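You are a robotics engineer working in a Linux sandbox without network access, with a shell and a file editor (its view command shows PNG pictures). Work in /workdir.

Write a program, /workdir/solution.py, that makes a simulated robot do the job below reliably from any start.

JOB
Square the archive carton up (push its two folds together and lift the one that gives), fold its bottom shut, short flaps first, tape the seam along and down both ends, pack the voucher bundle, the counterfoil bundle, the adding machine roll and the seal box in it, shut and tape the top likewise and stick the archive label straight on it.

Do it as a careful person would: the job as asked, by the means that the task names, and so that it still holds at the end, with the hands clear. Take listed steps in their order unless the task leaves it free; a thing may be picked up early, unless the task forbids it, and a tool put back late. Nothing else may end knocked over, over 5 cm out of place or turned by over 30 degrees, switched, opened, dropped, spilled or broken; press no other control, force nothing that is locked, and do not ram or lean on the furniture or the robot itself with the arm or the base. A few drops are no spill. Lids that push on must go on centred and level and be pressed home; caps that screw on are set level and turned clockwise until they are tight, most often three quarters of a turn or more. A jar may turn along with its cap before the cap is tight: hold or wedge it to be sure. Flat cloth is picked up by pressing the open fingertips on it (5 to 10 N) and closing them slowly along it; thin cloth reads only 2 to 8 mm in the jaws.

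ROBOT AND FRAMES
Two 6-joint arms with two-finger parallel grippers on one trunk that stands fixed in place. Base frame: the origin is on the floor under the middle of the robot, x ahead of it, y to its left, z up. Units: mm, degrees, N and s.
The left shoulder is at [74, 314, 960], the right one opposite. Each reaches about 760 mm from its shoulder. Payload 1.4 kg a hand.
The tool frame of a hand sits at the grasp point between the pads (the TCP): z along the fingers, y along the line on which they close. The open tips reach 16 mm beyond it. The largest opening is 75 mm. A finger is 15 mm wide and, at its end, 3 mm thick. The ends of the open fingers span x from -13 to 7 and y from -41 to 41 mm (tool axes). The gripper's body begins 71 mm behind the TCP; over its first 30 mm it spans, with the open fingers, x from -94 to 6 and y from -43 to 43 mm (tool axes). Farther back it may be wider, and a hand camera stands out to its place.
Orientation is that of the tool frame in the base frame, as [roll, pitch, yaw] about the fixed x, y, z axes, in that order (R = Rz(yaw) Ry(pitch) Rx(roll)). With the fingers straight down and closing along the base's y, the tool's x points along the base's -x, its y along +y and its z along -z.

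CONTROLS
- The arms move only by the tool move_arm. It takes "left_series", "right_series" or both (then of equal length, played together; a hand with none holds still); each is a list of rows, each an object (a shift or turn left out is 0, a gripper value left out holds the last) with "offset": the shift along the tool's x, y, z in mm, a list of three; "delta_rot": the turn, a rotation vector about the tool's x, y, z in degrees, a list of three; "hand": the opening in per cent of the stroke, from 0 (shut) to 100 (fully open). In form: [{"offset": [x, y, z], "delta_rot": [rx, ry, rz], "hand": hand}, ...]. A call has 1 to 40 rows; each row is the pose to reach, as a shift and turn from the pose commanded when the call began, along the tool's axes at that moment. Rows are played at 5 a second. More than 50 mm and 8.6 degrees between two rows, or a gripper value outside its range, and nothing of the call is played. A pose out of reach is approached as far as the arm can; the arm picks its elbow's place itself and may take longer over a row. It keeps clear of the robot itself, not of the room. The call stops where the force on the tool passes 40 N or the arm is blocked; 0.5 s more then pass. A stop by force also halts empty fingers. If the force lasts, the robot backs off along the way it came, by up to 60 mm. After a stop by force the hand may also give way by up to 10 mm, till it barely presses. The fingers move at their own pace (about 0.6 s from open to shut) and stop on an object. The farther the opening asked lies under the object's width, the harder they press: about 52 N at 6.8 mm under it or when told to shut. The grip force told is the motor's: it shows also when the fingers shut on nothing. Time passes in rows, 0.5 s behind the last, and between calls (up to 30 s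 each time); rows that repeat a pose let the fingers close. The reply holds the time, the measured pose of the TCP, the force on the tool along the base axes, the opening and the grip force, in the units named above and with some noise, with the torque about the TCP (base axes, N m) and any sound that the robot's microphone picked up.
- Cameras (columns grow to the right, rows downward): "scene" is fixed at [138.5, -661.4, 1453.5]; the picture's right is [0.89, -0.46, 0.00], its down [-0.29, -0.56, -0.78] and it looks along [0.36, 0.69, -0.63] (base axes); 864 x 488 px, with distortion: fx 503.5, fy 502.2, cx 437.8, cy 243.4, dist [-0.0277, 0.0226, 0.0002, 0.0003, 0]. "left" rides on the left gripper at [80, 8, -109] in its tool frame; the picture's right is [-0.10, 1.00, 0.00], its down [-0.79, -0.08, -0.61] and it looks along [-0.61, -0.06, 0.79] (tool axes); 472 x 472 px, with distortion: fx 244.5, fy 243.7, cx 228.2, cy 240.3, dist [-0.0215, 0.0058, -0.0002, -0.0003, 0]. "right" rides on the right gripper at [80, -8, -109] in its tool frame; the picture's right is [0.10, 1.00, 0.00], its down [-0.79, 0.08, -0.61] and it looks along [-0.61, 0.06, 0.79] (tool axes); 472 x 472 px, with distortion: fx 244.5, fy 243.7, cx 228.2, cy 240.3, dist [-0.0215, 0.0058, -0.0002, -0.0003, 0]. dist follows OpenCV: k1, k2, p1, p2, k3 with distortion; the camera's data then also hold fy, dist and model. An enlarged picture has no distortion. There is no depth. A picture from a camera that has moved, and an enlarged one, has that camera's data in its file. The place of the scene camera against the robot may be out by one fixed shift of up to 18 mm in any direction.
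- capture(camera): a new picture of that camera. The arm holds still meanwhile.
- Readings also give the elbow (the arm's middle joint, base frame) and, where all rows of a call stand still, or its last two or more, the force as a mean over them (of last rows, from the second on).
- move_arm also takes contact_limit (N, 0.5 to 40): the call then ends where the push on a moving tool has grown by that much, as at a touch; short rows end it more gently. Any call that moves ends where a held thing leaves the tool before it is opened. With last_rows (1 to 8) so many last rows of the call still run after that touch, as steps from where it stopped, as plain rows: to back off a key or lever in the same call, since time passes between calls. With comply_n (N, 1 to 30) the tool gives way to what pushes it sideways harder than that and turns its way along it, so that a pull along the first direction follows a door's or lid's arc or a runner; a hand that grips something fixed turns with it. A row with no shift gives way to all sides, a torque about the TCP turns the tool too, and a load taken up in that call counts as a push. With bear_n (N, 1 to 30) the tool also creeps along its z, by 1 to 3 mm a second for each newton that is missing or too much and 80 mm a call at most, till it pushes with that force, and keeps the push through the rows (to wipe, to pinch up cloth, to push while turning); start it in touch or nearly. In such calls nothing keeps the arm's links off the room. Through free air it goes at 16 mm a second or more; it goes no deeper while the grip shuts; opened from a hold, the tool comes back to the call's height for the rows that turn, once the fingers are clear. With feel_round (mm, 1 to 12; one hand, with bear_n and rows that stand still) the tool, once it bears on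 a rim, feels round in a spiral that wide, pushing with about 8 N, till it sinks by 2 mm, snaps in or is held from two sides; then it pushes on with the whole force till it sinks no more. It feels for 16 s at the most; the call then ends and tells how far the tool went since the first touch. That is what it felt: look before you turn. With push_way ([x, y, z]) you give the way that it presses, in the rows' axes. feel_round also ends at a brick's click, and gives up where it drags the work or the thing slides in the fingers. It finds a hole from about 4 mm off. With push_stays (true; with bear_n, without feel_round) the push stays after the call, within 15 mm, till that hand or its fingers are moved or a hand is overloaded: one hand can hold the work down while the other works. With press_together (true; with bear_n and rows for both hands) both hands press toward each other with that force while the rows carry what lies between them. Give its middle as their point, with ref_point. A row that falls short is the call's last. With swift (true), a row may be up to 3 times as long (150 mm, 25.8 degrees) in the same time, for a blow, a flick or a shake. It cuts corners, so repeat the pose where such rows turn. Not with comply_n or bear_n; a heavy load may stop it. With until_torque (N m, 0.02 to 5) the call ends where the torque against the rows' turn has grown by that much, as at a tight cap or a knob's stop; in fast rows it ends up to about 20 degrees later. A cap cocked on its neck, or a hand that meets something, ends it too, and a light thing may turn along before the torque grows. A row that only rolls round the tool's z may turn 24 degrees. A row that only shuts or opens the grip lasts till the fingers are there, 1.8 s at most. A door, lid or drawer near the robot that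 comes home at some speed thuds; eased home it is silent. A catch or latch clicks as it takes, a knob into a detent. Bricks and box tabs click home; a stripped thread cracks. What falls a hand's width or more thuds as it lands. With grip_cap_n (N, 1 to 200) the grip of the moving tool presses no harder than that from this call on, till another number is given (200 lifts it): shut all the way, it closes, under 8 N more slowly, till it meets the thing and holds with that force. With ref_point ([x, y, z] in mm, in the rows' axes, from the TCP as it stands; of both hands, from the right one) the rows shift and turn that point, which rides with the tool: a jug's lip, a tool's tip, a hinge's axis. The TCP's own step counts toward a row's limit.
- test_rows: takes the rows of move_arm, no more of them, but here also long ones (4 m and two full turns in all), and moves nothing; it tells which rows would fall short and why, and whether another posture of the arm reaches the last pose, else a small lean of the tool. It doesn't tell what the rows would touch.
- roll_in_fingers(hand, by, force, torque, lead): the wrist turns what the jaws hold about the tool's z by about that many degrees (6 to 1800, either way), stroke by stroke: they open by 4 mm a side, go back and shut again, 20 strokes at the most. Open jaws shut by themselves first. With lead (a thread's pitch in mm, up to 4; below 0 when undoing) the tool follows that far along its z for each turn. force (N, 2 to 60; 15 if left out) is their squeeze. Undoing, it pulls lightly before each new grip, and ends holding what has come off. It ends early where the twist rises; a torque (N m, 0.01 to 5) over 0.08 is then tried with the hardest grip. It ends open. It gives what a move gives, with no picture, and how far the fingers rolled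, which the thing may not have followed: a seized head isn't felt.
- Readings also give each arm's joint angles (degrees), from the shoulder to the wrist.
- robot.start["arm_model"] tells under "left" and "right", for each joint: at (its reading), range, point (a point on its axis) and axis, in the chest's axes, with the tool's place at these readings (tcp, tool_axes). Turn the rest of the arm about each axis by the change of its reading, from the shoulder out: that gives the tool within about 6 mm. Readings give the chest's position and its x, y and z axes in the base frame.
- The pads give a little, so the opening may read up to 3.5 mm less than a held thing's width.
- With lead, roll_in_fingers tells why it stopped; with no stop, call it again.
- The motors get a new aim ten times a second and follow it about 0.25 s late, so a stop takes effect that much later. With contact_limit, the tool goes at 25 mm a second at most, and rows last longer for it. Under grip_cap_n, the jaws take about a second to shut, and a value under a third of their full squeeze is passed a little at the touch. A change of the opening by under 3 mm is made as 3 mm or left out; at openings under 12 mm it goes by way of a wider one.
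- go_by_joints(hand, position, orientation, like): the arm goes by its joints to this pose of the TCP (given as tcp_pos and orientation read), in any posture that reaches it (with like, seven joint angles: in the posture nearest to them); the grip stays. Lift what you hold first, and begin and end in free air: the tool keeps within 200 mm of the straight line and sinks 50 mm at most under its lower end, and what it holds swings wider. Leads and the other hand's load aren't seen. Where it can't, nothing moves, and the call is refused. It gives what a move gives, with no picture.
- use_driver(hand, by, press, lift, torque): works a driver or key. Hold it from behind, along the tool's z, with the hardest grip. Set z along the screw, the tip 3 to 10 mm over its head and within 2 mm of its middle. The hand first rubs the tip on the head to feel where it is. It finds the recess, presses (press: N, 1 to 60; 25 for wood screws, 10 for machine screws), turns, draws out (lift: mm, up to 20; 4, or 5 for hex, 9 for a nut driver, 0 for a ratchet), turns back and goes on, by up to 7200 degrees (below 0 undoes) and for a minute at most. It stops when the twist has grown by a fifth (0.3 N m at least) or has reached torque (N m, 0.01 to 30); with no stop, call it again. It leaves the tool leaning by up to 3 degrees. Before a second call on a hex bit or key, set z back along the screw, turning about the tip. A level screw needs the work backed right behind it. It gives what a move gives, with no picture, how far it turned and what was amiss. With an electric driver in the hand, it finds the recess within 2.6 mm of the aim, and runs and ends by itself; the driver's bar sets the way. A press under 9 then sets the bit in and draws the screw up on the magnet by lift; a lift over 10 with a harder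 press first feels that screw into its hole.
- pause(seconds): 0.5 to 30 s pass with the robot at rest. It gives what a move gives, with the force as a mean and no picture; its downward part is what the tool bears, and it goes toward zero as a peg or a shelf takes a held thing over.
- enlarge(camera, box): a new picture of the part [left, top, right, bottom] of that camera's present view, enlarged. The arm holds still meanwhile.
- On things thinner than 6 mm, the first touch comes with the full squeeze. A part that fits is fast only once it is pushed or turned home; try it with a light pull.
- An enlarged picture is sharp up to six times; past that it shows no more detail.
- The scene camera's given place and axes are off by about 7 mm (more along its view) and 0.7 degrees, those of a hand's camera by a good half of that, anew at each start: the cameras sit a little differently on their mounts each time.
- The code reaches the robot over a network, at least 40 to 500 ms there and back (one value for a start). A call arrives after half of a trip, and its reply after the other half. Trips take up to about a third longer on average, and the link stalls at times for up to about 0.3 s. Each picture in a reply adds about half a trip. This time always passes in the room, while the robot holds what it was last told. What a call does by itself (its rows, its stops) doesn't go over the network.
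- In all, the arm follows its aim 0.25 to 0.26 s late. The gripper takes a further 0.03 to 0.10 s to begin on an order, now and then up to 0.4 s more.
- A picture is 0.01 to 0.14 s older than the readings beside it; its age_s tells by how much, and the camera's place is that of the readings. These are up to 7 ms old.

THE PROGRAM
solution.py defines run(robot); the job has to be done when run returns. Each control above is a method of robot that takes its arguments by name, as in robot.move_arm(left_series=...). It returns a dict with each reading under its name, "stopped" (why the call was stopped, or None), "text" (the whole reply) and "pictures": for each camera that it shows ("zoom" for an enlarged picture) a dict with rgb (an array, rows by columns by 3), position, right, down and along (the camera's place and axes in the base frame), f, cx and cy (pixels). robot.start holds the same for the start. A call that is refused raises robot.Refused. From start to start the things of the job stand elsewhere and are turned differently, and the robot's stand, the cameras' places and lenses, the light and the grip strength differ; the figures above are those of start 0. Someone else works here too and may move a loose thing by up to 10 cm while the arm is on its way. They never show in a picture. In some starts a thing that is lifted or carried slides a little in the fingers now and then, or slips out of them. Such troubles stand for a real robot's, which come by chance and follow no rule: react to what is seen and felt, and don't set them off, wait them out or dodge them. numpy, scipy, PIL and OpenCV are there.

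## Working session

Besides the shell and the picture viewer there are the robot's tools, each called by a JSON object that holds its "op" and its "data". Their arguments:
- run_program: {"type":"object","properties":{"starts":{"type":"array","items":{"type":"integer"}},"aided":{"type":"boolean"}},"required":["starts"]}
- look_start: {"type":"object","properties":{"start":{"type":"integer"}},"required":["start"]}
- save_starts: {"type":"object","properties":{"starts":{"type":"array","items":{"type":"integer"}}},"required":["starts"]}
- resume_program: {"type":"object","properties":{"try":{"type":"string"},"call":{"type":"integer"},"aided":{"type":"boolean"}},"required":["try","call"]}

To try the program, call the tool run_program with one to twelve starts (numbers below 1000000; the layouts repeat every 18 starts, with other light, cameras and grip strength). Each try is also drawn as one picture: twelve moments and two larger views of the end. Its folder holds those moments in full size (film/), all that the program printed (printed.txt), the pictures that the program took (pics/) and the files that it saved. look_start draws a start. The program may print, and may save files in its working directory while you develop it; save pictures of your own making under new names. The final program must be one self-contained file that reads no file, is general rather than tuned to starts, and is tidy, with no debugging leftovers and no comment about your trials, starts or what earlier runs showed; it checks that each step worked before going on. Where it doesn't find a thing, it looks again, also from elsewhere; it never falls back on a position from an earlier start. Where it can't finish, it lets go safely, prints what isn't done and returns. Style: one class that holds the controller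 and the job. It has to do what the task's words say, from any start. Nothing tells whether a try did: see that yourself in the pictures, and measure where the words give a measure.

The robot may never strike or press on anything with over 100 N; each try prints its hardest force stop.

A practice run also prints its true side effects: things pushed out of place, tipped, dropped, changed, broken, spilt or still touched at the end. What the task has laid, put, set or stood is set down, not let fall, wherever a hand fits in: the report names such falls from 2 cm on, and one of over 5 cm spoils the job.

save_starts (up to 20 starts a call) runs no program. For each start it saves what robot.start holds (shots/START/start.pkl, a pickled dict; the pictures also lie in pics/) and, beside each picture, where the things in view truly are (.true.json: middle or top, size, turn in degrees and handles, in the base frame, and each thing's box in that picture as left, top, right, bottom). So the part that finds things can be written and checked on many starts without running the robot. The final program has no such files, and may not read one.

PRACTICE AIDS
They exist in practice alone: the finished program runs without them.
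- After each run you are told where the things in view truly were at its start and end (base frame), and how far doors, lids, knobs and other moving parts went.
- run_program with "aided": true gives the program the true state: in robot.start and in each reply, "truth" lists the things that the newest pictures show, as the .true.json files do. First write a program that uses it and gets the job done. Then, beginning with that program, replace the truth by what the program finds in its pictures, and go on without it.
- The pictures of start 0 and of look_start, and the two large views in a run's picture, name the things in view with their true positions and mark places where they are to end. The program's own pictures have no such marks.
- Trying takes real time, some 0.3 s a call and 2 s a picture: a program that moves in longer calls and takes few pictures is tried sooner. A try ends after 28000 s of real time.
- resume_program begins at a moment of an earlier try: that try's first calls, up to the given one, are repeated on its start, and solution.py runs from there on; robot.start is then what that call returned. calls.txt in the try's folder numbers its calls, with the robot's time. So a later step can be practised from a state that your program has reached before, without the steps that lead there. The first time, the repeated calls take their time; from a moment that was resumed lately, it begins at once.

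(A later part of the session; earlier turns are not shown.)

```bash
cd /workdir; cat src/a_head.py src/a_shapes.py src/b_motion.py
```

```text
"""Erect, pack, tape and label the archive carton with two soft arms.

Units are mm, degrees and N. A pose is a 4 x 4 matrix in the base frame. The carton's frame
is level and lies at its middle, with y along its length.
"""
import itertools
from types import SimpleNamespace

import cv2
import numpy as np
from scipy.ndimage import map_coordinates
from scipy.spatial.distance import cdist
from scipy.spatial.transform import Rotation

HANDS = ('left', 'right')
SIDE = {'left': 1, 'right': -1}
OTHER = {'left': 'right', 'right': 'left'}
SHUT = dict.fromkeys(HANDS, 0)
FREE = dict.fromkeys(HANDS, (0, 0, 0))
TIP = (0, 0, 14)

# Arm: degrees per N m that the servos give and that the links bend unseen by the readings; the gears' play.
GIVE = np.degrees(1 / np.array([80, 80, 80, 12, 10.5, 10]))
FLEX = np.array([0, .055, .05, .3, .5, 0])
PLAY = np.array([0, 0, 0, .18, .14, 0])
POSTURES = ([0, 40, 90, 0, 90, 0], [0, 40, 90, 0, 90, 90], [0, 40, 90, 0, 90, -90],
            [0, 60, 60, -40, 30, 0], [0, 60, 60, -40, 150, 0])
# Postures from which either arm sees the desk.
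SURVEY = ([41, -14, 87, 79, 117, 90], [-42, 39, 85, 84, 28, 90], [-53, 19, 109, 81, 27, 58],
          [64, -18, 131, 76, 154, -42], [-7, 9, 148, -65, 55, -53], [-54, -23, 104, 68, 26, -90],
          [-20, 20, 103, 79, 35, -111], [5, 20, 95, 62, 90, 0])
# Balls (x, y, z, radius) that fill a finger and the gripper's body, in the tool frame.
FINGER = np.array([[2, 0, 11, 4], [0, 0, -2, 7], [-2, 0, -18, 9], [-20, 0, -16, 7], [-4, 0, -38, 11],
                   [-26, 0, -38, 11], [-46, 0, -38, 9], [-70, 0, -54, 11]], float)
PALM = np.array([[x, y, -77, 17] for x in (-77, -43, -9) for y in (-28, 0, 28)]
                + [[-44, 0, z, 30] for z in (-110, -140, -170)] + [[-44, y, -108, 12] for y in (-38, 38)]
                + [[84, 0, -116, 20], [55, 0, -116, 10], [30, 0, -118, 10], [5, 0, -120, 10]], float)

DESK, BOARD = 750, 762
# Heights of the carton's middle: lying, standing on its open flaps, and standing on its shut bottom.
LYING, ON_FLAPS, UPRIGHT = DESK + 77, DESK + 121.3, DESK + 47.3
LID = 47.3
# Colours as parts of the leaflet's white.
WHITE, TAN, RED = (1.15, 1.19, 1.24), (.86, .74, .57), (.9, .31, .28)
GOODS = {'voucher bundle': ((112, 50, 28), (1.08, .78, .45)), 'counterfoil bundle': ((96, 44, 24), (.72, .86, 1.02)),
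         'adding machine roll': ((53, 53, 38), WHITE), 'seal box': ((70, 40, 30), (.48, .77, .55))}


def vec(*values):
    return np.array(values, float)


def unit(v):
    v = np.asarray(v, float)
    return v / np.linalg.norm(v, axis=-1, keepdims=True)


def cross(a, b):
    return vec(a[1] * b[2] - a[2] * b[1], a[2] * b[0] - a[0] * b[2], a[0] * b[1] - a[1] * b[0])


def sin(degrees):
    return np.sin(np.radians(degrees))


def cos(degrees):
    return np.cos(np.radians(degrees))


def rot(x=0., y=0., z=0.):
    """The rotation matrix of a rotation vector."""
    return cv2.Rodrigues(np.radians(vec(x, y, z)))[0]


def rotvec(matrix):
    v = vec(matrix[2, 1] - matrix[1, 2], matrix[0, 2] - matrix[2, 0], matrix[1, 0] - matrix[0, 1]) / 2
    sine, cosine = np.linalg.norm(v), (np.trace(matrix) - 1) / 2
    if cosine < -.99:
        return Rotation.from_matrix(matrix).as_rotvec(degrees=True)
    return np.degrees(v * (np.arctan2(sine, cosine) / sine if sine > 1e-12 else 1))


def pose(rotation, position=(0, 0, 0), point=None):
    """The pose with this rotation whose own point (else its origin) lies at position."""
    result = np.eye(4)
    result[:3, :3], result[:3, 3] = rotation, position
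    if point is not None:
        result[:3, 3] -= rotation @ vec(*point)
    return result


def frame(x=0., y=0., z=0., yaw=0.):
    return pose(rot(z=yaw), (x, y, z))


def nudge(six):
    return pose(rot(*six[:3]), six[3:6])


def inverse(p):
    return pose(p[:3, :3].T, -p[:3, 3] @ p[:3, :3])


def apply(p, points):
    return np.asarray(points, float) @ p[:3, :3].T + p[:3, 3]


def yaw_of(p):
    return np.degrees(np.arctan2(p[1, 0], p[0, 0]))


def shifted(p, x=0., y=0., z=0.):
    return frame(x, y, z) @ p


def backed(p, distance):
    """A tool pose drawn back along its fingers."""
    return p @ frame(z=-distance)


def turned(p, vector):
    """A pose turned about its own origin by a rotation vector in base axes."""
    return pose(rot(*vector) @ p[:3, :3], p[:3, 3])


def blend(a, b, t):
    turn = rot(*rotvec(a[:3, :3].T @ b[:3, :3]) * t)
    return pose(a[:3, :3] @ turn, a[:3, 3] * (1 - t) + b[:3, 3] * t)


def apart(a, b):
    """The distance and the angle between two poses."""
    return vec(np.linalg.norm(a[:3, 3] - b[:3, 3]), np.linalg.norm(rotvec(a[:3, :3].T @ b[:3, :3])))


def facing(z, x):
    """The rotation with this z axis whose x axis is as near to x as can be."""
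    z, x = unit(z), vec(*x)
    x = unit(x - z * (x @ z))
    return np.c_[x, cross(z, x), z]


def leaning(heading, lean, roll=0.):
    """Fingers that point down and, by the angle lean, toward heading; unrolled, the camera is below."""
    return rot(z=heading) @ rot(y=-lean) @ np.diag([-1., 1, -1]) @ rot(z=roll)


def both(function):
    return {hand: function(hand) for hand in HANDS}


def project(shot, points):
    """The pixels at which a picture shows points."""
    local = (np.asarray(points, float) - shot.pose[:3, 3]) @ shot.pose[:3, :3]
    depth = np.maximum(local[..., 2], 1e-3)
    x, y = np.clip(local[..., 0] / depth, -3, 3), np.clip(local[..., 1] / depth, -3, 3)
    k1, k2, p1, p2 = shot.dist[:4]
    r = x * x + y * y
    gain = 1 + k1 * r + k2 * r * r
    return np.stack([shot.lens[0, 2] + shot.lens[0, 0] * (x * gain + 2 * p1 * x * y + p2 * (r + 2 * x * x)),
                     shot.lens[1, 2] + shot.lens[1, 1] * (y * gain + p1 * (r + 2 * y * y) + 2 * p2 * x * y)], -1)


def rectify(shot, image, plane, size, step):
    """An image of a picture as it looks on the xy plane of a pose, at step mm a pixel."""
    u, v = np.meshgrid(np.arange(0, size[0], step), np.arange(0, size[1], step))
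    pixels = project(shot, apply(plane, np.stack([u, v, 0 * u], -1))).astype(np.float32)
    return cv2.remap(image, pixels[..., 0], pixels[..., 1], cv2.INTER_LINEAR)


def least_squares(errors, x, prior, sigma, scale, rounds):
    """Robust Gauss-Newton fit of errors(x), drawn toward a prior; also the errors that are left."""
    x, sigma = np.array(x, float), np.asarray(sigma, float)
    for _ in range(rounds):
        error = errors(x)
        slope = np.array([(errors(x + step) - error) / 1e-3 for step in 1e-3 * np.eye(len(x))])
        weighted = slope / (1 + (error / scale) ** 2)
        x -= np.linalg.solve(weighted @ slope.T + np.diag(sigma ** -2.), weighted @ error + (x - prior) / sigma ** 2)
    return x, errors(x)




def slab(x, y, z):
    """A level rectangle over these ranges of x and y."""
    return vec((x[0], y[0], z), (x[1], y[0], z), (x[1], y[1], z), (x[0], y[1], z))


def disc(x, y, z, radius):
    angles = np.arange(0, 360, 22.5)
    return np.c_[x + radius * cos(angles), y + radius * sin(angles), 0 * angles + z]


def prism(top, height, colour):
    """The faces of a solid, each with its colour; only the top's is known."""
    bottom = top - (0, 0, height)
    return [(top, colour)] + [(vec(top[i - 1], top[i], bottom[i], bottom[i - 1]), None) for i in range(len(top))]


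def good_shape(size, colour):
    x, y, z = size
    return prism(disc(0, 0, z, x / 2) if x == y else slab((-x / 2, x / 2), (-y / 2, y / 2), z), z, colour)


def tube_shape(top=(0, 0), bottom=(0, 0), shear=0.):
    """The carton about its middle, with its (short, long) flaps folded by so many degrees at either end."""
    faces = []
    for yaw, half_width, out, hinge, kind in ((0, 110, 76.5, 45, 1), (90, 75, 112, 42, 0),
                                              (180, 110, 76.5, 45, 1), (270, 75, 112, 42, 0)):
        parts = [vec((out, -half_width - 1.5, -45), (out, half_width + 1.5, -45),
                     (out, half_width + 1.5, 45), (out, -half_width - 1.5, 45))]
        for up, angle in ((1, top[kind]), (-1, bottom[kind])):
            root, edge = vec(out - 1.5 * sin(angle), 0, up * (hinge + 2 * sin(angle))), vec(0, half_width - 2, 0)
            tip = root + 75 * vec(-sin(angle), 0, up * cos(angle))
            parts.append(vec(root - edge, root + edge, tip + edge, tip - edge))
        faces += [(part @ rot(z=yaw).T, TAN) for part in parts]
    return [(face + np.outer(face[:, 0], (0, sin(shear), 0)), colour) for face, colour in faces]


def placed(shape, p):
    return [(apply(p, face), colour) for face, colour in shape]


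def corners(shape):
    return np.vstack([face for face, _ in shape])


def lying(shape):
    """A shape laid down with its top toward the robot."""
    return placed(shape, pose(rot(y=-90)))


# The leaflet leans back, about here, behind the place of work.
LEAFLET = pose(facing((-cos(31), 0, sin(31)), (0, -1, 0)), (735, -80, 883))
LEAFLET_SHAPE = [(slab((-210, 210), (-151, 151), 0), (1, 1, 1))]
FLAT_SHAPE = [(slab(x, y, z), TAN) for x, y, z in (
    ((-45, 45), (-260, -40), 12), ((-121, -45), (-258, -42), 12), ((45, 121), (-258, -42), 12),
    ((-42, 42), (-40, 110), 9), ((-118, -42), (-38, 108), 9), ((42, 118), (-38, 108), 9),
    ((-121, 121), (-108, 108), 2), ((-118, 118), (-258, -112), 3))]
LABEL_SHAPE = [(slab((-57, 57), (-38, 38), 0), WHITE)]
GUN_SHAPE = [(disc(-105.5, 58.5, 24, 36.5), RED), (disc(-105.5, 58.5, 23.5, 54), None),
             *prism(slab((-291, -170), (21, 41), 14), 30, RED)]
GUN_BALLS = vec((0, 0, -12, 16), (0, 0, 12, 16), (-12, 24, 0, 14), (-105, 57, 0, 54), (-240, 32, 0, 22),
                (-280, 32, 0, 25), (-50, 20, 0, 26))
GUN_GRASP = pose(facing((0, 0, -1), (1, 0, 0)), (-193, 32, 4))
FINGER_EDGES = np.vstack([np.linspace(vec(*a) * (1, side, 1), vec(*b) * (1, side, 1), 40) for side in (1, -1)
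                          for a, b in (((7, 3, 15), (7, 20, -60)), ((-2, 3, 14), (-57, 12, -40)))])


def samples(shape, eye, spacing):
    """Points that the eye sees on the shape's edges, with their directions, and on its faces, with their colours."""
    edges, spots = [], []
    for face, colour in shape:
        for a, b in zip(face, np.roll(face, 1, axis=0)):
            count = max(1, round(np.linalg.norm(b - a) / spacing))
            edges += [[*a + (b - a) * (i + .5) / count, *unit(b - a)] for i in range(count)]
        if colour is not None:
            spots += [[*face.mean(0) + part * (corner - face.mean(0)), *colour]
                      for corner in face[::len(face) // 4] for part in (.45, .8)]
    points = np.array(edges + spots)
    seen, sights = np.ones(len(points), bool), points[:, :3] - eye
    for face, _ in shape:
        normal = unit(cross(face[1] - face[0], face[2] - face[1]))
        depth = (face[0] - eye) @ normal / (sights @ normal + 1e-9)
        inward = unit(np.cross(normal, np.roll(face, -1, axis=0) - face))
        inside = ((eye + sights * depth[:, None]) @ inward.T - (face * inward).sum(1)).min(1) > 0
        seen &= ~(inside & ((1 - depth) * abs(sights @ normal) > 1.8))
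    return points[:len(edges)][seen[:len(edges)]], points[len(edges):][seen[len(edges):]]
class CartonJob:
    """The controller of both arms, their eyes and the job. A step that goes wrong raises RuntimeError."""

    def __init__(self, robot):
        self.robot = robot
        self.arms = both(lambda hand: self.read_model(robot.start, hand))
        self.scene = SimpleNamespace(mount=np.eye(4), shot=None)
        self.obstacles, self.white = {}, {}
        self.heard = ''
        self.places = {}
        self.note(robot.start)
        for hand in HANDS:
            self.adopt(hand)
        self.scene.shot = self.read_picture('scene', robot.start['pictures']['scene'])

    # ------------------------------------------------------------------ the arms' model

    @staticmethod
    def read_model(start, hand):
        model, joints, chest = start['arm_model'][hand], [0, 1, 3, 4, 5, 6], vec(*start['chest position'])
        u, _, vt = np.linalg.svd(np.array(model['tool_axes']).T)
        return SimpleNamespace(
            zero=np.array(model['at'])[joints], limits=np.array(model['range'])[joints].T,
            points=np.array(model['point'])[joints] + chest, axes=unit(np.array(model['axis'])[joints]),
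            tool=pose(u @ vt, model['tcp'] + chest), offsets=np.zeros(6), base=np.zeros(3), flex=1.,
            mount=np.eye(4), weight=0., weight_at=np.zeros(3), contact=vec(0, 0, 12), load=np.zeros((0, 4)))

    def links(self, hand, q):
        """How each link has moved from the model's posture."""
        arm, link, links = self.arms[hand], np.eye(4), []
        for axis, point, angle in zip(arm.axes, arm.points, q - arm.zero):
            link = link @ pose(rot(*axis * angle), point, point)
            links.append(link)
        return links

    def read_pose(self, hand, q):
        """The tool's pose as the robot reads it at these joint angles."""
        return self.links(hand, q)[-1] @ self.arms[hand].tool

    def sag(self, hand, q):
        """The angles by which the links bend under their own weight."""
        arm, links = self.arms[hand], self.links(hand, q)
        centres = np.vstack([(arm.points[1:4] + arm.points[2:5]) / 2, arm.points[5],
                             arm.points[5] + 50 * arm.tool[:3, 2]])
        torque, moment, mass = np.zeros(6), np.zeros(3), 0
        for i, link_mass in ((5, .7), (4, .4), (3, .45), (2, 1.), (1, 1.5)):
            moment, mass = moment + link_mass * apply(links[i], centres[i - 1]), mass + link_mass
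            lever = (moment - mass * apply(links[i], arm.points[i])) / 1000
            torque[i] = cross(lever, (0, 0, -9.81)) @ (links[i][:3, :3] @ arm.axes[i])
        return FLEX * torque + PLAY * np.tanh(torque / .1)

    def bend(self, hand, q):
        return self.arms[hand].offsets + self.arms[hand].flex * self.sag(hand, q)

    def true_pose(self, hand, q):
        return shifted(self.read_pose(hand, q + self.bend(hand, q)), *self.arms[hand].base)

    def jacobian(self, hand, q, point=(0, 0, 0)):
        """The tool's pose, and how a point of it shifts (m) and turns for a radian of each joint."""
        arm, links = self.arms[hand], self.links(hand, q)
        tool = links[-1] @ arm.tool
        place, columns = apply(tool, point), []
        for link, axis, on_axis in zip(links, arm.axes, arm.points):
            axis = link[:3, :3] @ axis
            columns.append([*cross(axis, place - apply(link, on_axis)) / 1000, *axis])
        return tool, np.array(columns).T

    def inverse_kinematics(self, hand, target, q, rounds=30):
        """The joint angles near q for a true pose, and by how much they miss it; the turn yields before the place."""
        arm = self.arms[hand]
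        low, high = arm.limits + vec([3], [-3])
        q = np.clip(q, low, high)
        for i in range(rounds):
            if i < 2 or i % 3 == 0:
                bend = self.bend(hand, q)
            tool, slope = self.jacobian(hand, q + bend)
            slope *= vec(1000, 1000, 1000, 35, 35, 35)[:, None]
< truncated lines 346-403 >
... pose p, that holds these points of its frame."""
        low, high = np.min(points, axis=0), np.max(points, axis=0)
        self.obstacles[name] = (p @ frame(*(low + high) / 2), (high - low) / 2)

    def clearance(self, balls, others=None):
        """The least room between these balls and the obstacles or other balls."""
        room = 999
        for centre, half in self.obstacles.values():
            outside = abs((balls[:, :3] - centre[:3, 3]) @ centre[:3, :3]) - half
            distance = np.linalg.norm(np.maximum(outside, 0), axis=1) + np.minimum(outside.max(1), 0)
            room = min(room, (distance - balls[:, 3]).min())
        if others is not None:
            distance = np.linalg.norm(balls[:, None, :3] - others[None, :, :3], axis=2)
            room = min(room, (distance - balls[:, 3:] - others[:, 3]).min())
        return room

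    # ------------------------------------------------------------------ motion

    def call(self, control, **arguments):
        reply = getattr(self.robot, control)(**arguments)
        self.note(reply)
        return reply

    def note(self, reply):
        self.heard += ''.join(line for line in reply['text'].split('\n') if line.startswith('heard'))
        for hand, arm in self.arms.items():
            if hand + '_tcp_pos' in reply:
                arm.q = np.array(reply[hand + '_joint angles'])[[0, 1, 3, 4, 5, 6]]
                arm.opening, arm.force = reply[hand + '_opening'], vec(*reply[hand + '_wrist_force'])

    def where(self, hand):
        return self.true_pose(hand, self.arms[hand].q)

    def goal(self, hand):
        return self.true_pose(hand, self.arms[hand].goal_q)

    def adopt(self, hand):
        """Take the measured pose as the commanded one, as the robot does at a stop."""
        arm = self.arms[hand]
        arm.goal_q, arm.command, arm.exact = arm.q.copy(), self.read_pose(hand, arm.q), False
        arm.push, arm.trim, arm.next_trim = np.zeros(3), np.zeros(6), np.zeros(6)

    def anchor(self, hand):
        """In free air, give an absolute command, so that the commanded pose is known exactly."""
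        arm = self.arms[hand]
        command = self.command(hand, arm.goal_q, np.zeros(3), np.zeros(6))
        angles = Rotation.from_matrix(command[:3, :3]).as_euler('xyz', degrees=True)
        try:
            self.call('go_by_joints', hand=hand, position=command[:3, 3].tolist(), orientation=angles.tolist(),
                      like=np.insert(arm.goal_q, 2, 0).tolist())
        except self.robot.Refused:
            return
        arm.command, arm.exact = command, True
        arm.push, arm.trim, arm.next_trim = np.zeros(3), np.zeros(6), np.zeros(6)

    def command(self, hand, q, push, trim):
        """The pose to command so that the soft arm, at q, carries its load and pushes with this force."""
        arm = self.arms[hand]
        torque = push @ self.jacobian(hand, q, arm.contact)[1][:3]
        if arm.weight:
            torque += arm.weight * self.jacobian(hand, q, arm.weight_at)[1][2]
        return self.read_pose(hand, q + GIVE * torque + trim)

    def firm(self, hand, normal=None):
        """With the next move, make up for the arm's lag, except along the normal of what it touches."""
        arm = self.arms[hand]
        lag = arm.goal_q - arm.q
        if normal is not None:
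            slope = normal @ self.jacobian(hand, arm.q, arm.contact)[1][:3]
            lag = lag - GIVE * slope * (slope @ lag) / (slope @ (GIVE * slope))
        most = GIVE * (8, 8, 8, 2, 2, 2)
        arm.next_trim = np.clip(arm.trim + .8 * lag, -most, most)

    def plan(self, ways, speed, spin, least):
        """The joint angles of each row along straight lines through the hands' waypoints."""
        count = max(map(len, ways.values()))
        ways = {hand: [self.goal(hand)] + way + way[-1:] * (count - len(way)) for hand, way in ways.items()}
        rows = {hand: [self.arms[hand].goal_q] for hand in ways}
        for i in range(count):
            length = max((apart(*way[i:i + 2]) * 5 / (speed, spin)).max() for way in ways.values())
            steps = max(least, int(np.ceil(length - 1e-3)))
            for (hand, way), j in itertools.product(ways.items(), range(steps)):
                target = blend(way[i], way[i + 1], (j + 1) / steps)
                q, miss = self.inverse_kinematics(hand, target, rows[hand][-1])
                if (miss > (10, 35)).any():
                    raise RuntimeError(f'the {hand} hand cannot reach {target[:3, 3].round()}')
                rows[hand].append(q)
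        return rows

    def move(self, left=None, right=None, speed=200, spin=40, least=1, **options):
        """Move the hands along straight lines through true poses, one or a list of them for each."""
        ways = {hand: way if isinstance(way, list) else [way]
                for hand, way in zip(HANDS, (left, right)) if way is not None}
        self.play(self.plan(ways, speed, spin, least), **options)

    def play(self, rows, push=None, opening=None, hold=0, **options):
        """Play rows of joint angles. A hand's push (N) grows evenly on the way and stays after it."""
        states = {}
        for hand, angles in rows.items():
            arm = self.arms[hand]
            force = (push or {}).get(hand, arm.push)
            if not np.any(force) and np.any(arm.push):
                arm.next_trim = np.zeros(6)
            states[hand] = np.c_[angles, np.linspace(np.r_[arm.push, arm.trim], np.r_[force, arm.next_trim],
                                                     len(angles))]
        steps = [both(lambda hand: (None, self.arms[hand].command))]
        for i in range(1, len(angles)):
            for parts in itertools.count(1):
                new = [{hand: (state, self.command(hand, *np.split(state, (6, 9))))
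                        for hand, state in ((h, s[i - 1] + (s[i] - s[i - 1]) * t) for h, s in states.items())}
                       for t in np.linspace(0, 1, parts + 1)[1:]]
                if parts > 8 or all((apart(a[hand][1], b[hand][1]) < (49, 8.4)).all()
                                    for a, b in zip(steps[-1:] + new, new) for hand in rows):
                    break
            steps += new
        steps = steps[1:] + steps[-1:] * hold
        for chunk in np.array_split(steps, -(-len(steps) // 40)):
            series = {hand + '_series': [self.row(hand, step[hand][1], opening) for step in chunk] for hand in rows}
            stopped = self.call('move_arm', **series, **options)['stopped']
            if stopped:
                for hand in HANDS:
                    self.adopt(hand)
                raise RuntimeError(stopped)
            for hand in rows:
                arm = self.arms[hand]
                (arm.goal_q, arm.push, arm.trim), arm.command = np.split(chunk[-1][hand][0], (6, 9)), chunk[-1][hand][1]

    def row(self, hand, command, opening):
        change = inverse(self.arms[hand].command) @ command
        row = {'offset': change[:3, 3].tolist(), 'delta_rot': rotvec(change[:3, :3]).tolist()}
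        if opening and hand in opening:
            row['hand'] = float(np.clip(opening[hand] / .75, 0, 100))
        return row

    def grip(self, hand, opening, cap=200):
        """Open the fingers to so many mm, or shut them with a force of cap at most."""
        arm = self.arms[hand]
        self.call('move_arm', grip_cap_n=cap, **{hand + '_series': [self.row(hand, arm.command, {hand: opening})]})
        return arm.opening

    def route(self, hand, end, opening, others):
        """Postures that lead from the present one to end, clear of the obstacles and of other balls."""
        arm = self.arms[hand]
        ends = (arm.goal_q, end)
        rooms = [self.clearance(self.balls(hand, q, opening), others) for q in ends]

        def clear(way):
            return all(self.clearance(self.balls(hand, q, opening), others)
                       >= min(18, *(room - 1 + abs(q - e).max() / 2 for room, e in zip(rooms, ends)))
                       for a, b in zip(way, way[1:]) for q in np.linspace(a, b, int(abs(b - a).max() / 3) + 2)[1:])

        def detours():
            yield []
            for d in (40, 80, 130, 190):
                up, back = ([self.inverse_kinematics(hand, away(self.true_pose(hand, q)), q)[0] for q in ends]
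                            for away in (lambda p: shifted(p, -.2 * d, 0, d), lambda p: backed(p, .6 * d)))
                yield from (up[:1], up[1:], up, [back[0], up[1]], [up[0], back[1]], back)
            random = np.random.default_rng(0)
            for _ in range(300):
                spread = random.uniform(.3, 1.5) * vec(15, 25, 25, 25, 20, 15)
                yield [np.clip(random.normal(q, spread), arm.limits[0] + 3, arm.limits[1] - 3) for q in ends]

        for via in detours():
            if clear([ends[0], *via, end]):
                return np.array([ends[0], *via, end])
        raise RuntimeError(f'the {hand} hand finds no free way')

    def travel(self, left=None, right=None, opening=None):
        """Go through free air to a pose or a posture for each hand, together where there is room for it."""
        ends = {hand: end if np.ndim(end) == 1 else self.posture(hand, end)[0]
                for hand, end in zip(HANDS, (left, right)) if end is not None}
        widths = both(lambda hand: max(self.arms[hand].opening, (opening or {}).get(hand, 0)))
        ways = {hand: self.route(hand, end, widths[hand],
                                 self.balls(OTHER[hand], ends.get(OTHER[hand], self.arms[OTHER[hand]].goal_q)))
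                for hand, end in ends.items()}
        turns = {hand: np.r_[0, np.cumsum(abs(np.diff(way, axis=0)).max(1) + 1e-6)] for hand, way in ways.items()}
        count = int(max(turn[-1] for turn in turns.values()) / 7) + 3
        rows = {hand: np.array([np.interp(np.linspace(0, turn[-1], count), turn, joint) for joint in ways[hand].T]).T
                for hand, turn in turns.items()}
        if len(rows) == 2 and any(self.meet(*pair) for pair in zip(*rows.values())):
            order = sorted(HANDS, key=lambda hand: self.meet(**{hand: ends[hand]}))
            for hand in order:
                self.travel(opening=opening, **{hand: ends[hand]})
            return
        self.play(rows, opening=opening, push=FREE)
        for hand in rows:
            if not self.arms[hand].exact and self.clearance(self.balls(hand, ends[hand])) > 12:
                self.anchor(hand)

    def meet(self, left=None, right=None):
        """Whether the arms touch each other in these postures, or else in their present ones."""
        a, b = (self.balls(hand, self.arms[hand].goal_q if q is None else q) for hand, q in zip(HANDS, (left, right)))
        return (np.linalg.norm(a[:, None, :3] - b[None, :, :3], axis=2) - a[:, 3:] - b[:, 3]).min() < 5

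    # ------------------------------------------------------------------ pictures

    def read_picture(self, camera, picture):
        u, _, vt = np.linalg.svd(np.c_[picture['right'], picture['down'], picture['along']])
        lens = np.array([[picture['f'], 0, picture['cx']], [0, picture.get('fy', picture['f']), picture['cy']],
                         [0, 0, 1]])
        shot = SimpleNamespace(camera=camera, rgb=np.ascontiguousarray(picture['rgb']), lens=lens,
                               dist=vec(*picture.get('dist', [0] * 5)), told=pose(u @ vt, picture['position']),
                               q=both(lambda hand: self.arms[hand].q), free=None,
                               opening=both(lambda hand: self.arms[hand].opening))
        if camera != 'scene':
            shot.told = inverse(self.read_pose(camera, shot.q[camera])) @ shot.told
        self.place_picture(shot)
        return shot

    def camera_pose(self, shot):
        if shot.camera == 'scene':
            return shot.told @ self.scene.mount
        return self.true_pose(shot.camera, shot.q[shot.camera]) @ shot.told @ self.arms[shot.camera].mount

    def place_picture(self, shot):
        """Work out the camera's true pose, and which pixels the arms leave free."""
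        shot.pose, free = self.camera_pose(shot), np.ones(shot.rgb.shape[:2], np.uint8)
        if shot.camera != 'scene':
            tool = self.true_pose(shot.camera, shot.q[shot.camera])
            finger = np.array([(9, -3, 18), (-5, -3, 18), (9, 6, 18), (-5, 6, 18), (9, -3, -60), (9, 30, -60),
                               (-96, -3, -55), (-96, 24, -55)]) + (0, shot.opening[shot.camera] / 2, 0)
            body = list(itertools.product((-96, 9), (-53, 53), (-58, -135)))
            for part in (finger, finger * (1, -1, 1), body):
                outline = cv2.convexHull(project(shot, apply(tool, part)).round().astype(np.int32))
                cv2.fillConvexPoly(free, outline, 0)
        for hand in HANDS:
            balls = self.balls(hand, shot.q[hand], shot.opening[hand])
            if hand == shot.camera:
                balls = balls[2 * len(FINGER) + len(PALM):]
            for ball in balls:
                sight = ball[:3] - shot.pose[:3, 3]
                if sight @ shot.pose[:3, 2] > .5 * np.linalg.norm(sight) > .6 * ball[3]:
                    axes = facing(sight, shot.pose[:3, 0] + .01)[:, :2].T * (1.15 * ball[3] + 4)
                    rim = ball[:3] + np.c_[cos(np.arange(0, 360, 30)), sin(np.arange(0, 360, 30))] @ axes
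                    cv2.fillConvexPoly(free, np.clip(project(shot, rim), -9000, 9000).round().astype(np.int32), 0)
        shot.free = cv2.erode(free, np.ones((5, 5)), borderValue=0)

    def capture(self, hand):
        return self.read_picture(hand, self.call('capture', camera=hand)['pictures'][hand])

    def enlarge(self, centre, radius):
        """Pictures of a place by the scene camera: one, or none if it does not see the place."""
        shot = self.scene.shot
        self.place_picture(shot)
        size, pixel = shot.rgb.shape[1::-1], project(shot, centre)
        half = shot.lens[0, 0] * radius / np.linalg.norm(shot.pose[:3, 3] - centre)
        low, high = np.clip([pixel - half, pixel + half], 0, size).astype(int)
        if min(high - low) < max(20, half / 2):
            return []
        reply = self.call('enlarge', camera='scene', box=[*low.tolist(), *high.tolist()])
        return [self.read_picture('scene', reply['pictures']['zoom'])]

    def survey(self):
        """Pictures of the desk from many postures, taken well above anything that stands on it."""
        self.add_obstacle('deck', frame(), ((-150, -500, 600), (150, 500, 890)))
        self.add_obstacle('desk', frame(), ((250, -1000, 600), (1200, 1000, DESK + 100)))
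        self.add_obstacle('leaflet', LEAFLET, ((-360, -170, 45), (360, 170, 65)))
        shots = []
        for i, q in enumerate(SURVEY):
            self.travel(vec(*q), vec(*q), SHUT)
            shots += [self.capture(hand) for hand in HANDS]
            if i in (3, 5):
                shots += self.enlarge(vec(740, -70, 880), 300) + self.enlarge(vec(470, -90, 770), 520)
        return shots
```

```bash
cd /workdir; sed -n 70,140p src/b_motion.py; cat src/c_calibration.py src/d_sight.py
```

```text
        arm = self.arms[hand]
        low, high = arm.limits + vec([3], [-3])
        q = np.clip(q, low, high)
        for i in range(rounds):
            if i < 2 or i % 3 == 0:
                bend = self.bend(hand, q)
            tool, slope = self.jacobian(hand, q + bend)
            slope *= vec(1000, 1000, 1000, 35, 35, 35)[:, None]
            shift, turn = target[:3, 3] - arm.base - tool[:3, 3], rotvec(target[:3, :3] @ tool[:3, :3].T)
            error, step = np.r_[shift, 35 * np.radians(turn)], np.zeros(6)
            for _ in range(2):
                slope[:, (q <= low) & (step < 0) | (q >= high) & (step > 0)] = 0
                damping = 20 + 30 * np.linalg.norm(error)
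                step = np.degrees(np.linalg.solve(slope.T @ slope + damping * np.eye(6), slope.T @ error))
            if abs(step).max() < .01:
                break
            q = np.clip(q + step * min(1, 25 / abs(step).max()), low, high)
        return q, vec(np.linalg.norm(shift), np.linalg.norm(turn))

    def posture(self, hand, target):
        """The best joint angles for a pose, and by how much they miss it."""
        arm = self.arms[hand]
        reach = target[:3, 3] - arm.points[0]
        heading = vec(-SIDE[hand] * np.degrees(np.arctan2(reach[1], reach[0])), 0, 0, 0, 0, 0)
        found = []
        for seed in (arm.goal_q, *(heading + p for p in POSTURES)):
            found.append(self.inverse_kinematics(hand, target, seed))
            if found[-1][1].sum() < 1:
                break
        return min(found, key=lambda item: item[1].sum())

    def strain(self, hand, way, room=6, opening=None):
        """How badly the hand would follow these poses: 0 if it reaches all of them with room to spare."""
        q, worst = self.posture(hand, way[0])[0], 0
        for target in way:
            q, miss = self.inverse_kinematics(hand, target, q)
            worst = max(worst, miss.sum() + max(0, room - self.clearance(self.balls(hand, q, opening))))
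        return worst

    @staticmethod
    def best(options, cost, enough=1.):
        """The first option whose cost is small enough, else the one that costs least."""
        tried = []
        for option in options:
            tried.append((cost(option), len(tried), option))
            if tried[-1][0] <= enough:
                break
        return min(tried)[2]

    def balls(self, hand, q, opening=None):
        """Balls that fill the arm and what it holds; those of the two fingers come first."""
        arm = self.arms[hand]
        links = self.links(hand, q + arm.offsets)
        opening = arm.opening if opening is None else opening
        spread = np.outer(opening / 2 + .6 * FINGER[:, 3], (0, 1, 0, 0))
        tool = np.vstack([FINGER + spread, FINGER - spread, PALM, arm.load])
        tool[:, :3] = apply(links[-1] @ arm.tool, tool[:, :3])
        _, shoulder, elbow, wrist, knuckle, _ = map(apply, links, arm.points)
        housing = elbow + 50 * cross(unit(wrist - elbow), links[2][:3, :3] @ arm.axes[2])
        balls = np.vstack([tool, [*knuckle, 40], [*knuckle - 40 * links[4][:3, :3] @ arm.axes[4], 38],
                           np.c_[np.linspace(housing, wrist, 6), [74, 72, 60, 50, 44, 42]],
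                           np.c_[np.linspace(shoulder, elbow, 5), [48, 48, 46, 52, 70]]])
        return balls + (*arm.base, 0)

    def add_obstacle(self, name, p, points):
        """Keep clear of the box, square to the pose p, that holds these points of its frame."""
        low, high = np.min(points, axis=0), np.max(points, axis=0)
        self.obstacles[name] = (p @ frame(*(low + high) / 2), (high - low) / 2)

    def clearance(self, balls, others=None):
        """The least room between these balls and the obstacles or other balls."""

    # ------------------------------------------------------------------ calibration

    @staticmethod
    def features(shot, plane, size):
        """Features of a plane in a picture: their places on it, their rays and their descriptors."""
        step = 1.2
        grey = cv2.cvtColor(shot.rgb, cv2.COLOR_RGB2GRAY).astype(np.float32)
        view, free = (rectify(shot, image, plane, size, step) for image in (grey, shot.free))
        free = cv2.erode(free, np.ones((9, 9)))
        if free.sum() < 3000:
            return None
        view = 255 * np.clip(view / np.percentile(view[free > 0], 98), 0, 1) ** .8
        sift = cv2.SIFT_create(1500, contrastThreshold=.02, enable_precise_upscale=True)
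        points, descriptors = sift.detectAndCompute(view.astype(np.uint8), free)
        if len(points) < 20:
            return None
        places = np.array([point.pt for point in points]) * step
        local = apply(inverse(shot.pose) @ plane, np.c_[places, np.zeros(len(places))])
        return SimpleNamespace(places=places, rays=unit(local),
                               descriptors=np.sqrt(descriptors / descriptors.sum(1, keepdims=True)))

    def match(self, shots, plane, size, reach, flat):
        """Rows (picture, ray, other picture, ray) for features that lie within reach of each other on a plane."""
        found, rows = [self.features(shot, plane, size) for shot in shots], []
        for (i, a), (j, b) in itertools.combinations(enumerate(found), 2):
            if a is None or b is None or shots[i].camera == shots[j].camera == 'scene':
                continue
            likeness = a.descriptors @ b.descriptors.T * (cdist(a.places, b.places) < reach)
            best, (second, first) = likeness.argmax(1), np.sort(likeness, axis=1)[:, -2:].T
            good = (likeness.argmax(0)[best] == np.arange(len(best))) & (first > .88) & (1 - first < .7 * (1 - second))
            if flat and good.sum() >= 12:
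                inliers = cv2.findHomography(a.places[good], b.places[best[good]], cv2.RANSAC, 2.5)[1]
                good[good] = inliers.ravel() > 0
            if good.sum() >= (12 if flat else 3):
                ends = [np.c_[np.full(good.sum(), k), rays] for k, rays in ((i, a.rays[good]), (j, b.rays[best[good]]))]
                rows.append(np.hstack(ends[::-1] if shots[j].camera == 'scene' else ends)[:30])
        return np.vstack(rows + [np.zeros((0, 8))])

    @staticmethod
    def bundle(shots, leaflet, on_leaflet, on_desk, scales):
        """The cameras' poses and the leaflet's plane that explain the matches best, whatever the arms read."""
        def unpack(x):
            cameras = np.array([shot.pose @ nudge(six) for shot, six in zip(shots, x[3:].reshape(-1, 6))])
            return cameras, leaflet @ nudge([*x[:2], 0, 0, 0, x[2]])

        def sights(cameras, rows):
            return [(cameras[k, :3, 3], np.einsum('nij,nj->ni', cameras[k, :3, :3], rays))
                    for k, rays in ((rows[:, c].astype(int), rows[:, c + 1:c + 4]) for c in (0, 4))]

        def errors(x):
            cameras, plane = unpack(x)
            (a, u), (b, v) = sights(cameras, on_leaflet)
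            spots = a + u * ((plane[:3, 3] - a) @ plane[:3, 2] / (u @ plane[:3, 2]))[:, None]
            misses = (unit(spots - b) - v).ravel()
            (a, u), (b, v) = sights(cameras, on_desk)
            base = unit(b - a)
            spans = np.sqrt(1 - ((base * u).sum(1) ** 2 + (base * v).sum(1) ** 2) / 2)
            return 244 * np.r_[misses, (np.cross(u, v) * base).sum(1) / spans]

        sigma = np.r_[1, 5, 60, [1, 1, 1, 4, 4, 4] * len(shots)]
        x = 0 * sigma
        for scale in scales:
            x = least_squares(errors, x, 0 * x, sigma, scale, 2)[0]
        return unpack(x)

    def fit_arms(self, shots, cameras, leaflet):
        """Set the errors of the arms and cameras so that they explain these poses, up to their common frame."""
        def regauged(p, x):
            middle = vec(400, 0, 1000)
            return shifted(nudge(x[:6]) @ pose(p[:3, :3], (p[:3, 3] - middle) * (1 + x[6] / 100)), *middle)

        def errors(x):
            for arm, values in zip(self.arms.values(), x[13:].reshape(2, 16)):
                arm.offsets, arm.base, arm.mount, arm.flex = values[:6], values[6:9], nudge(values[9:15]), 1 + values[15]
            self.scene.mount = nudge(x[7:13])
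            gaps = [inverse(self.camera_pose(shot)) @ regauged(camera, x) for shot, camera in zip(shots, cameras)]
            return np.ravel([[*rotvec(gap[:3, :3]) / .08, *gap[:3, 3] / (1.5 if shot.camera == 'scene' else .6)]
                             for shot, gap in zip(shots, gaps)])

        sigma = np.r_[[5] * 3, [50] * 3, 3, [.7] * 3, 10, 10, 15,
                      ([1, .6, .6, 2.5, 2.5, 2.5] + [7] * 3 + [.3] * 3 + [2.5, 2.5, 6, .15]) * 2]
        x = 0 * sigma
        for scale in (100, 8, 2):
            x, left = least_squares(errors, x, 0 * x, sigma, scale, 2)
        return regauged(leaflet, x), np.median(abs(left))

    def calibrate(self, shots):
        """Find how far the arms and the cameras truly are from their readings, from what the pictures share."""
        leaflet, on_desk = LEAFLET, np.zeros((0, 8))
        for reach, scales in ((200, (30, 6, 1.5)), (15, (2, 1, .5))):
            on_leaflet = self.match(shots, leaflet @ frame(-420, -230), (840, 460), reach, True)
            if reach < 100:
                on_desk = self.match(shots, frame(230, -650, DESK + 25), (520, 1150), 70, False)
            cameras, leaflet = self.bundle(shots, leaflet, on_leaflet, on_desk, scales)
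            matched = np.bincount(np.r_[on_leaflet, on_desk][:, [0, 4]].astype(int).ravel(), minlength=len(shots)) > 60
            leaflet, misfit = self.fit_arms(list(itertools.compress(shots, matched)), cameras[matched], leaflet)
            for shot in shots:
                self.place_picture(shot)
        if misfit > 1.5 or matched.sum() < 14:
            raise RuntimeError('the pictures do not agree with each other')
        self.learn_white(shots, leaflet)
        return leaflet

    def learn_white(self, shots, leaflet):
        """Take the leaflet's paper for white, for each camera."""
        for camera in (*HANDS, 'scene'):
            views = [(rectify(shot, shot.rgb, leaflet @ frame(-120, -100), (240, 200), 4),
                      rectify(shot, shot.free, leaflet @ frame(-120, -100), (240, 200), 4))
                     for shot in shots if shot.camera == camera]
            whites = [np.percentile(rgb[free > 0], 75, axis=0) for rgb, free in views if free.mean() > .3]
            self.white[camera] = np.median(whites or [(200, 200, 200)], axis=0).astype(np.float32)

    # ------------------------------------------------------------------ finding things

    def likeness(self, shots, shape, p, moves, step):
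        """How well the pictures show the shape at the pose p after each of these moves (x, y, z, yaw): 0 to 1."""
        turns, which = np.unique(moves[:, 3], return_inverse=True)
        turns = np.array([p[:3, :3] @ rot(z=yaw) for yaw in turns])
        centres = apply(p, moves[:, :3])
        size = np.ptp(corners(shape), axis=0).max()
        sums, counts = np.zeros((2, len(moves))), np.zeros((2, len(moves)))
        for shot in shots:
            blur = np.clip(.5 * step * shot.lens[0, 0] / np.linalg.norm(shot.pose[:3, 3] - p[:3, 3]), .6, 12)
            image = cv2.GaussianBlur(shot.rgb.astype(np.float32), (0, 0), blur) / self.white[shot.camera]
            image = np.dstack([image, shot.free.astype(np.float32)])

            def pixels(points):
                places = np.einsum('tij,nj->tni', turns, points)[which] + centres[:, None]
                return project(shot, places).astype(np.float32)

            def read(at):
                return np.vstack([cv2.remap(image, part, None, cv2.INTER_LINEAR)
                                  for part in np.array_split(at, len(at) // 30000 + 1)])

            edges, spots = samples(shape, apply(inverse(p), shot.pose[:3, 3]), size / (8 if step > 2 else 20))
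            if not len(edges) or not len(spots):
                continue
            at = pixels(edges[:, :3])
            across = (pixels(edges[:, :3] + edges[:, 3:]) - at)[..., ::-1] * np.float32([1, -1])
            across *= (.6 + blur) / (np.linalg.norm(across, axis=2, keepdims=True) + 1e-6)
            a, b, inside = read(at + across), read(at - across), read(pixels(spots[:, :3]))
            contrast = np.linalg.norm((a - b)[..., :3], axis=2)
            tint = np.log(inside[..., :3] + .03) - np.log(spots[:, 3:] + .03)
            shade = tint.mean(2, keepdims=True)
            fit = np.exp(-(((tint - shade) / .17) ** 2).sum(2) - (shade[..., 0] / .9) ** 2)
            for i, (value, free) in enumerate(((contrast / (contrast + .15), a[..., 3] * b[..., 3]),
                                               (fit, inside[..., 3]))):
                sums[i] += (value * free).mean(1)
                counts[i] += free.mean(1)
        return (.65, .35) @ (sums / (counts + .15)) * np.clip(counts[0] / .45, 0, 1)

    def locate(self, shots, shape, guess, reach=25, turn=10, lift=0):
        """The pose near the guess at which the pictures show the shape best, and how well they do."""
        radius = np.linalg.norm(corners(shape)[:, :2], axis=1).max()

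        def search(p, step, *spans):
            grids = (np.linspace(-span, span, 2 * int(np.ceil(span / unit_step - .01)) + 1)
                     for span, unit_step in zip(spans, (step, step, step, np.degrees(1.5 * step / radius))))
            moves = np.array(list(itertools.product(*grids)))
            scores, found = self.likeness(shots, shape, p, moves, step), []
            while scores.max() > -1 and len(found) < 4:
                best = moves[scores.argmax()]
                found.append((p @ frame(*best), scores.max()))
                scores[np.linalg.norm(moves[:, :2] - best[:2], axis=1) < 2.5 * step] = -1
            return found

        step = np.clip(reach / 8, 3, min(radius / 5, 13))
        found = search(guess, step, reach, reach, lift, turn)
        while step > .7:
            spans = step, step, step * (lift > 0), np.degrees(1.5 * step / radius) * (turn > 0)
            step /= 2 if step < 5 else 2.5
            found = sorted((search(p, step, *spans)[0] for p, _ in found), key=lambda item: -item[1])
            found = found[:3 if step > 2.5 else 1]
        return found[0]

    def level(self, shots, height):
        """Shift the frame in which the arms and cameras were calibrated up by height."""
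        for arm in self.arms.values():
            arm.base = arm.base + (0, 0, height)
        told = self.scene.shot.told
        self.scene.mount = inverse(told) @ shifted(told @ self.scene.mount, z=height)
        for shot in shots:
            self.place_picture(shot)

    def search(self, shots, shapes, guess, turn):
        """Which of the shapes the pictures show near the guess, or a hand's width off: (score, index, pose)."""
        found = [self.locate(shots, shape, guess, 24, min(turn, 12)) for shape in shapes]
        index = int(np.argmax([score for _, score in found]))
        p, score = found[index]
        far, far_score = self.locate(shots, shapes[index], guess, 120, turn)
        return (far_score, index, far) if far_score > score + .03 else (score, index, p)

    def viewpoint(self, hand, centre, distance, attempt):
        """A pose with room round it from which the hand's camera sees a place; another one at each attempt."""
        options = (pose(leaning(-SIDE[hand] * (heading + (0, -22, 18)[attempt % 3]), lean), centre,
                        (15, 0, distance * part - 109))
                   for part in (1, .85) for lean in (48, 38, 58, 28) for heading in (62, 45, 25, 0))
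        return self.best(options, lambda p: self.strain(hand, [p], 25), 3)

    def find(self, name, shapes, guess, hands=HANDS, turn=25, shots=None):
        """Look for a thing, from several sides if need be; note where it is, and tell which shape it has."""
        points = apply(guess, corners(shapes[0]))
        centre, radius = (points.min(0) + points.max(0)) / 2, np.linalg.norm(np.ptp(points, axis=0)) / 2
        self.add_obstacle(name, guess, np.vstack([corners(shape) for shape in shapes]))
        for attempt in range(4):
            if attempt or not shots:
                distance = np.clip(2.1 * radius + 40 * attempt, 280, 400)
                self.travel(opening=SHUT, **{hand: self.viewpoint(hand, centre, distance, attempt) for hand in hands})
                shots = [self.capture(hand) for hand in hands] + self.enlarge(centre, radius + 120)
            score, index, p = self.search(shots, shapes, guess, turn)
            if score > .42:
                self.places[name] = p
                self.add_obstacle(name, p, corners(shapes[index]))
                return index
        raise RuntimeError(f'the {name} is not to be seen')

    def look_round(self):
        """Calibrate, find all things of the job and choose the place of work between them."""
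        shots = self.survey()
        leaflet = self.calibrate(shots)
        shots = [shots[i] for i in (0, 1, 2, 3, 4, 5, 6, 7, 10, 11, -2, -1)]
        label = self.locate(shots, LABEL_SHAPE, frame(405, -375, 834), 190, 10)[0]
        label = self.locate(shots, LABEL_SHAPE, label, 12, 4, 18)[0]
        self.level(shots, 840 - label[2, 3])
        leaflet = self.locate(shots, LEAFLET_SHAPE, shifted(leaflet, z=840 - label[2, 3]), 200, 3)[0]
        self.add_obstacle('leaflet', leaflet, ((-210, -160, -20), (210, 151, 0)))
        self.add_obstacle('desk', frame(), ((250, -1000, 600), (1200, 1000, DESK)))
        self.find('label', [LABEL_SHAPE], shifted(label, z=840 - label[2, 3]), ['right'], 10, shots)
        feeder = self.places['feeder'] = shifted(self.places['label'], z=DESK - 840)
        self.add_obstacle('feeder', feeder, ((-33, -60, 0), (86, 60, 87)))
        self.add_obstacle('tape board', feeder, ((-58, -235, 0), (222, 95, 12)))
        self.add_obstacle('tape sign', feeder, ((212, -235, 0), (222, 95, 28)))
        self.find('gun', [GUN_SHAPE], feeder @ frame(97, -213, 41, -90), ['right'], 15, shots)
        for name, good in GOODS.items():
            turn = 0 if good[0][0] == good[0][1] else 90
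            guess = self.locate(shots, good_shape(*good), frame(510, 270, BOARD), 200, turn)[0]
            self.find(name, [good_shape(*good)], guess, ['left'], turn, shots)
        voucher, counterfoil = (self.places[name][:3, 3] for name in list(GOODS)[:2])
        board = pose(facing((0, 0, 1), voucher - counterfoil), (voucher + counterfoil) / 2)
        self.add_obstacle('goods board', board, ((-142, -80, -12), (142, 80, 0)))
        self.find('carton', [FLAT_SHAPE], frame(455, 40, DESK), HANDS, 35, shots)

        right = feeder[1, 3] + 95
        left = apply(board, [(x, y, 0) for x in (-140, 140) for y in (-80, 80)])[:, 1].min()
        near, far = feeder[0, 3] - 88, apply(leaflet, (0, -151, 0))[0]
        y = right + 288 + np.clip((left - right - 460) / 3, 0, 20)
        self.places['flat'] = frame(min(480 - .3 * max(y, 0), far - 130), y, DESK)
        self.places['work'] = frame(np.clip(440, near + 112, far - 150), np.clip(-30, right + 144, left - 146))
```

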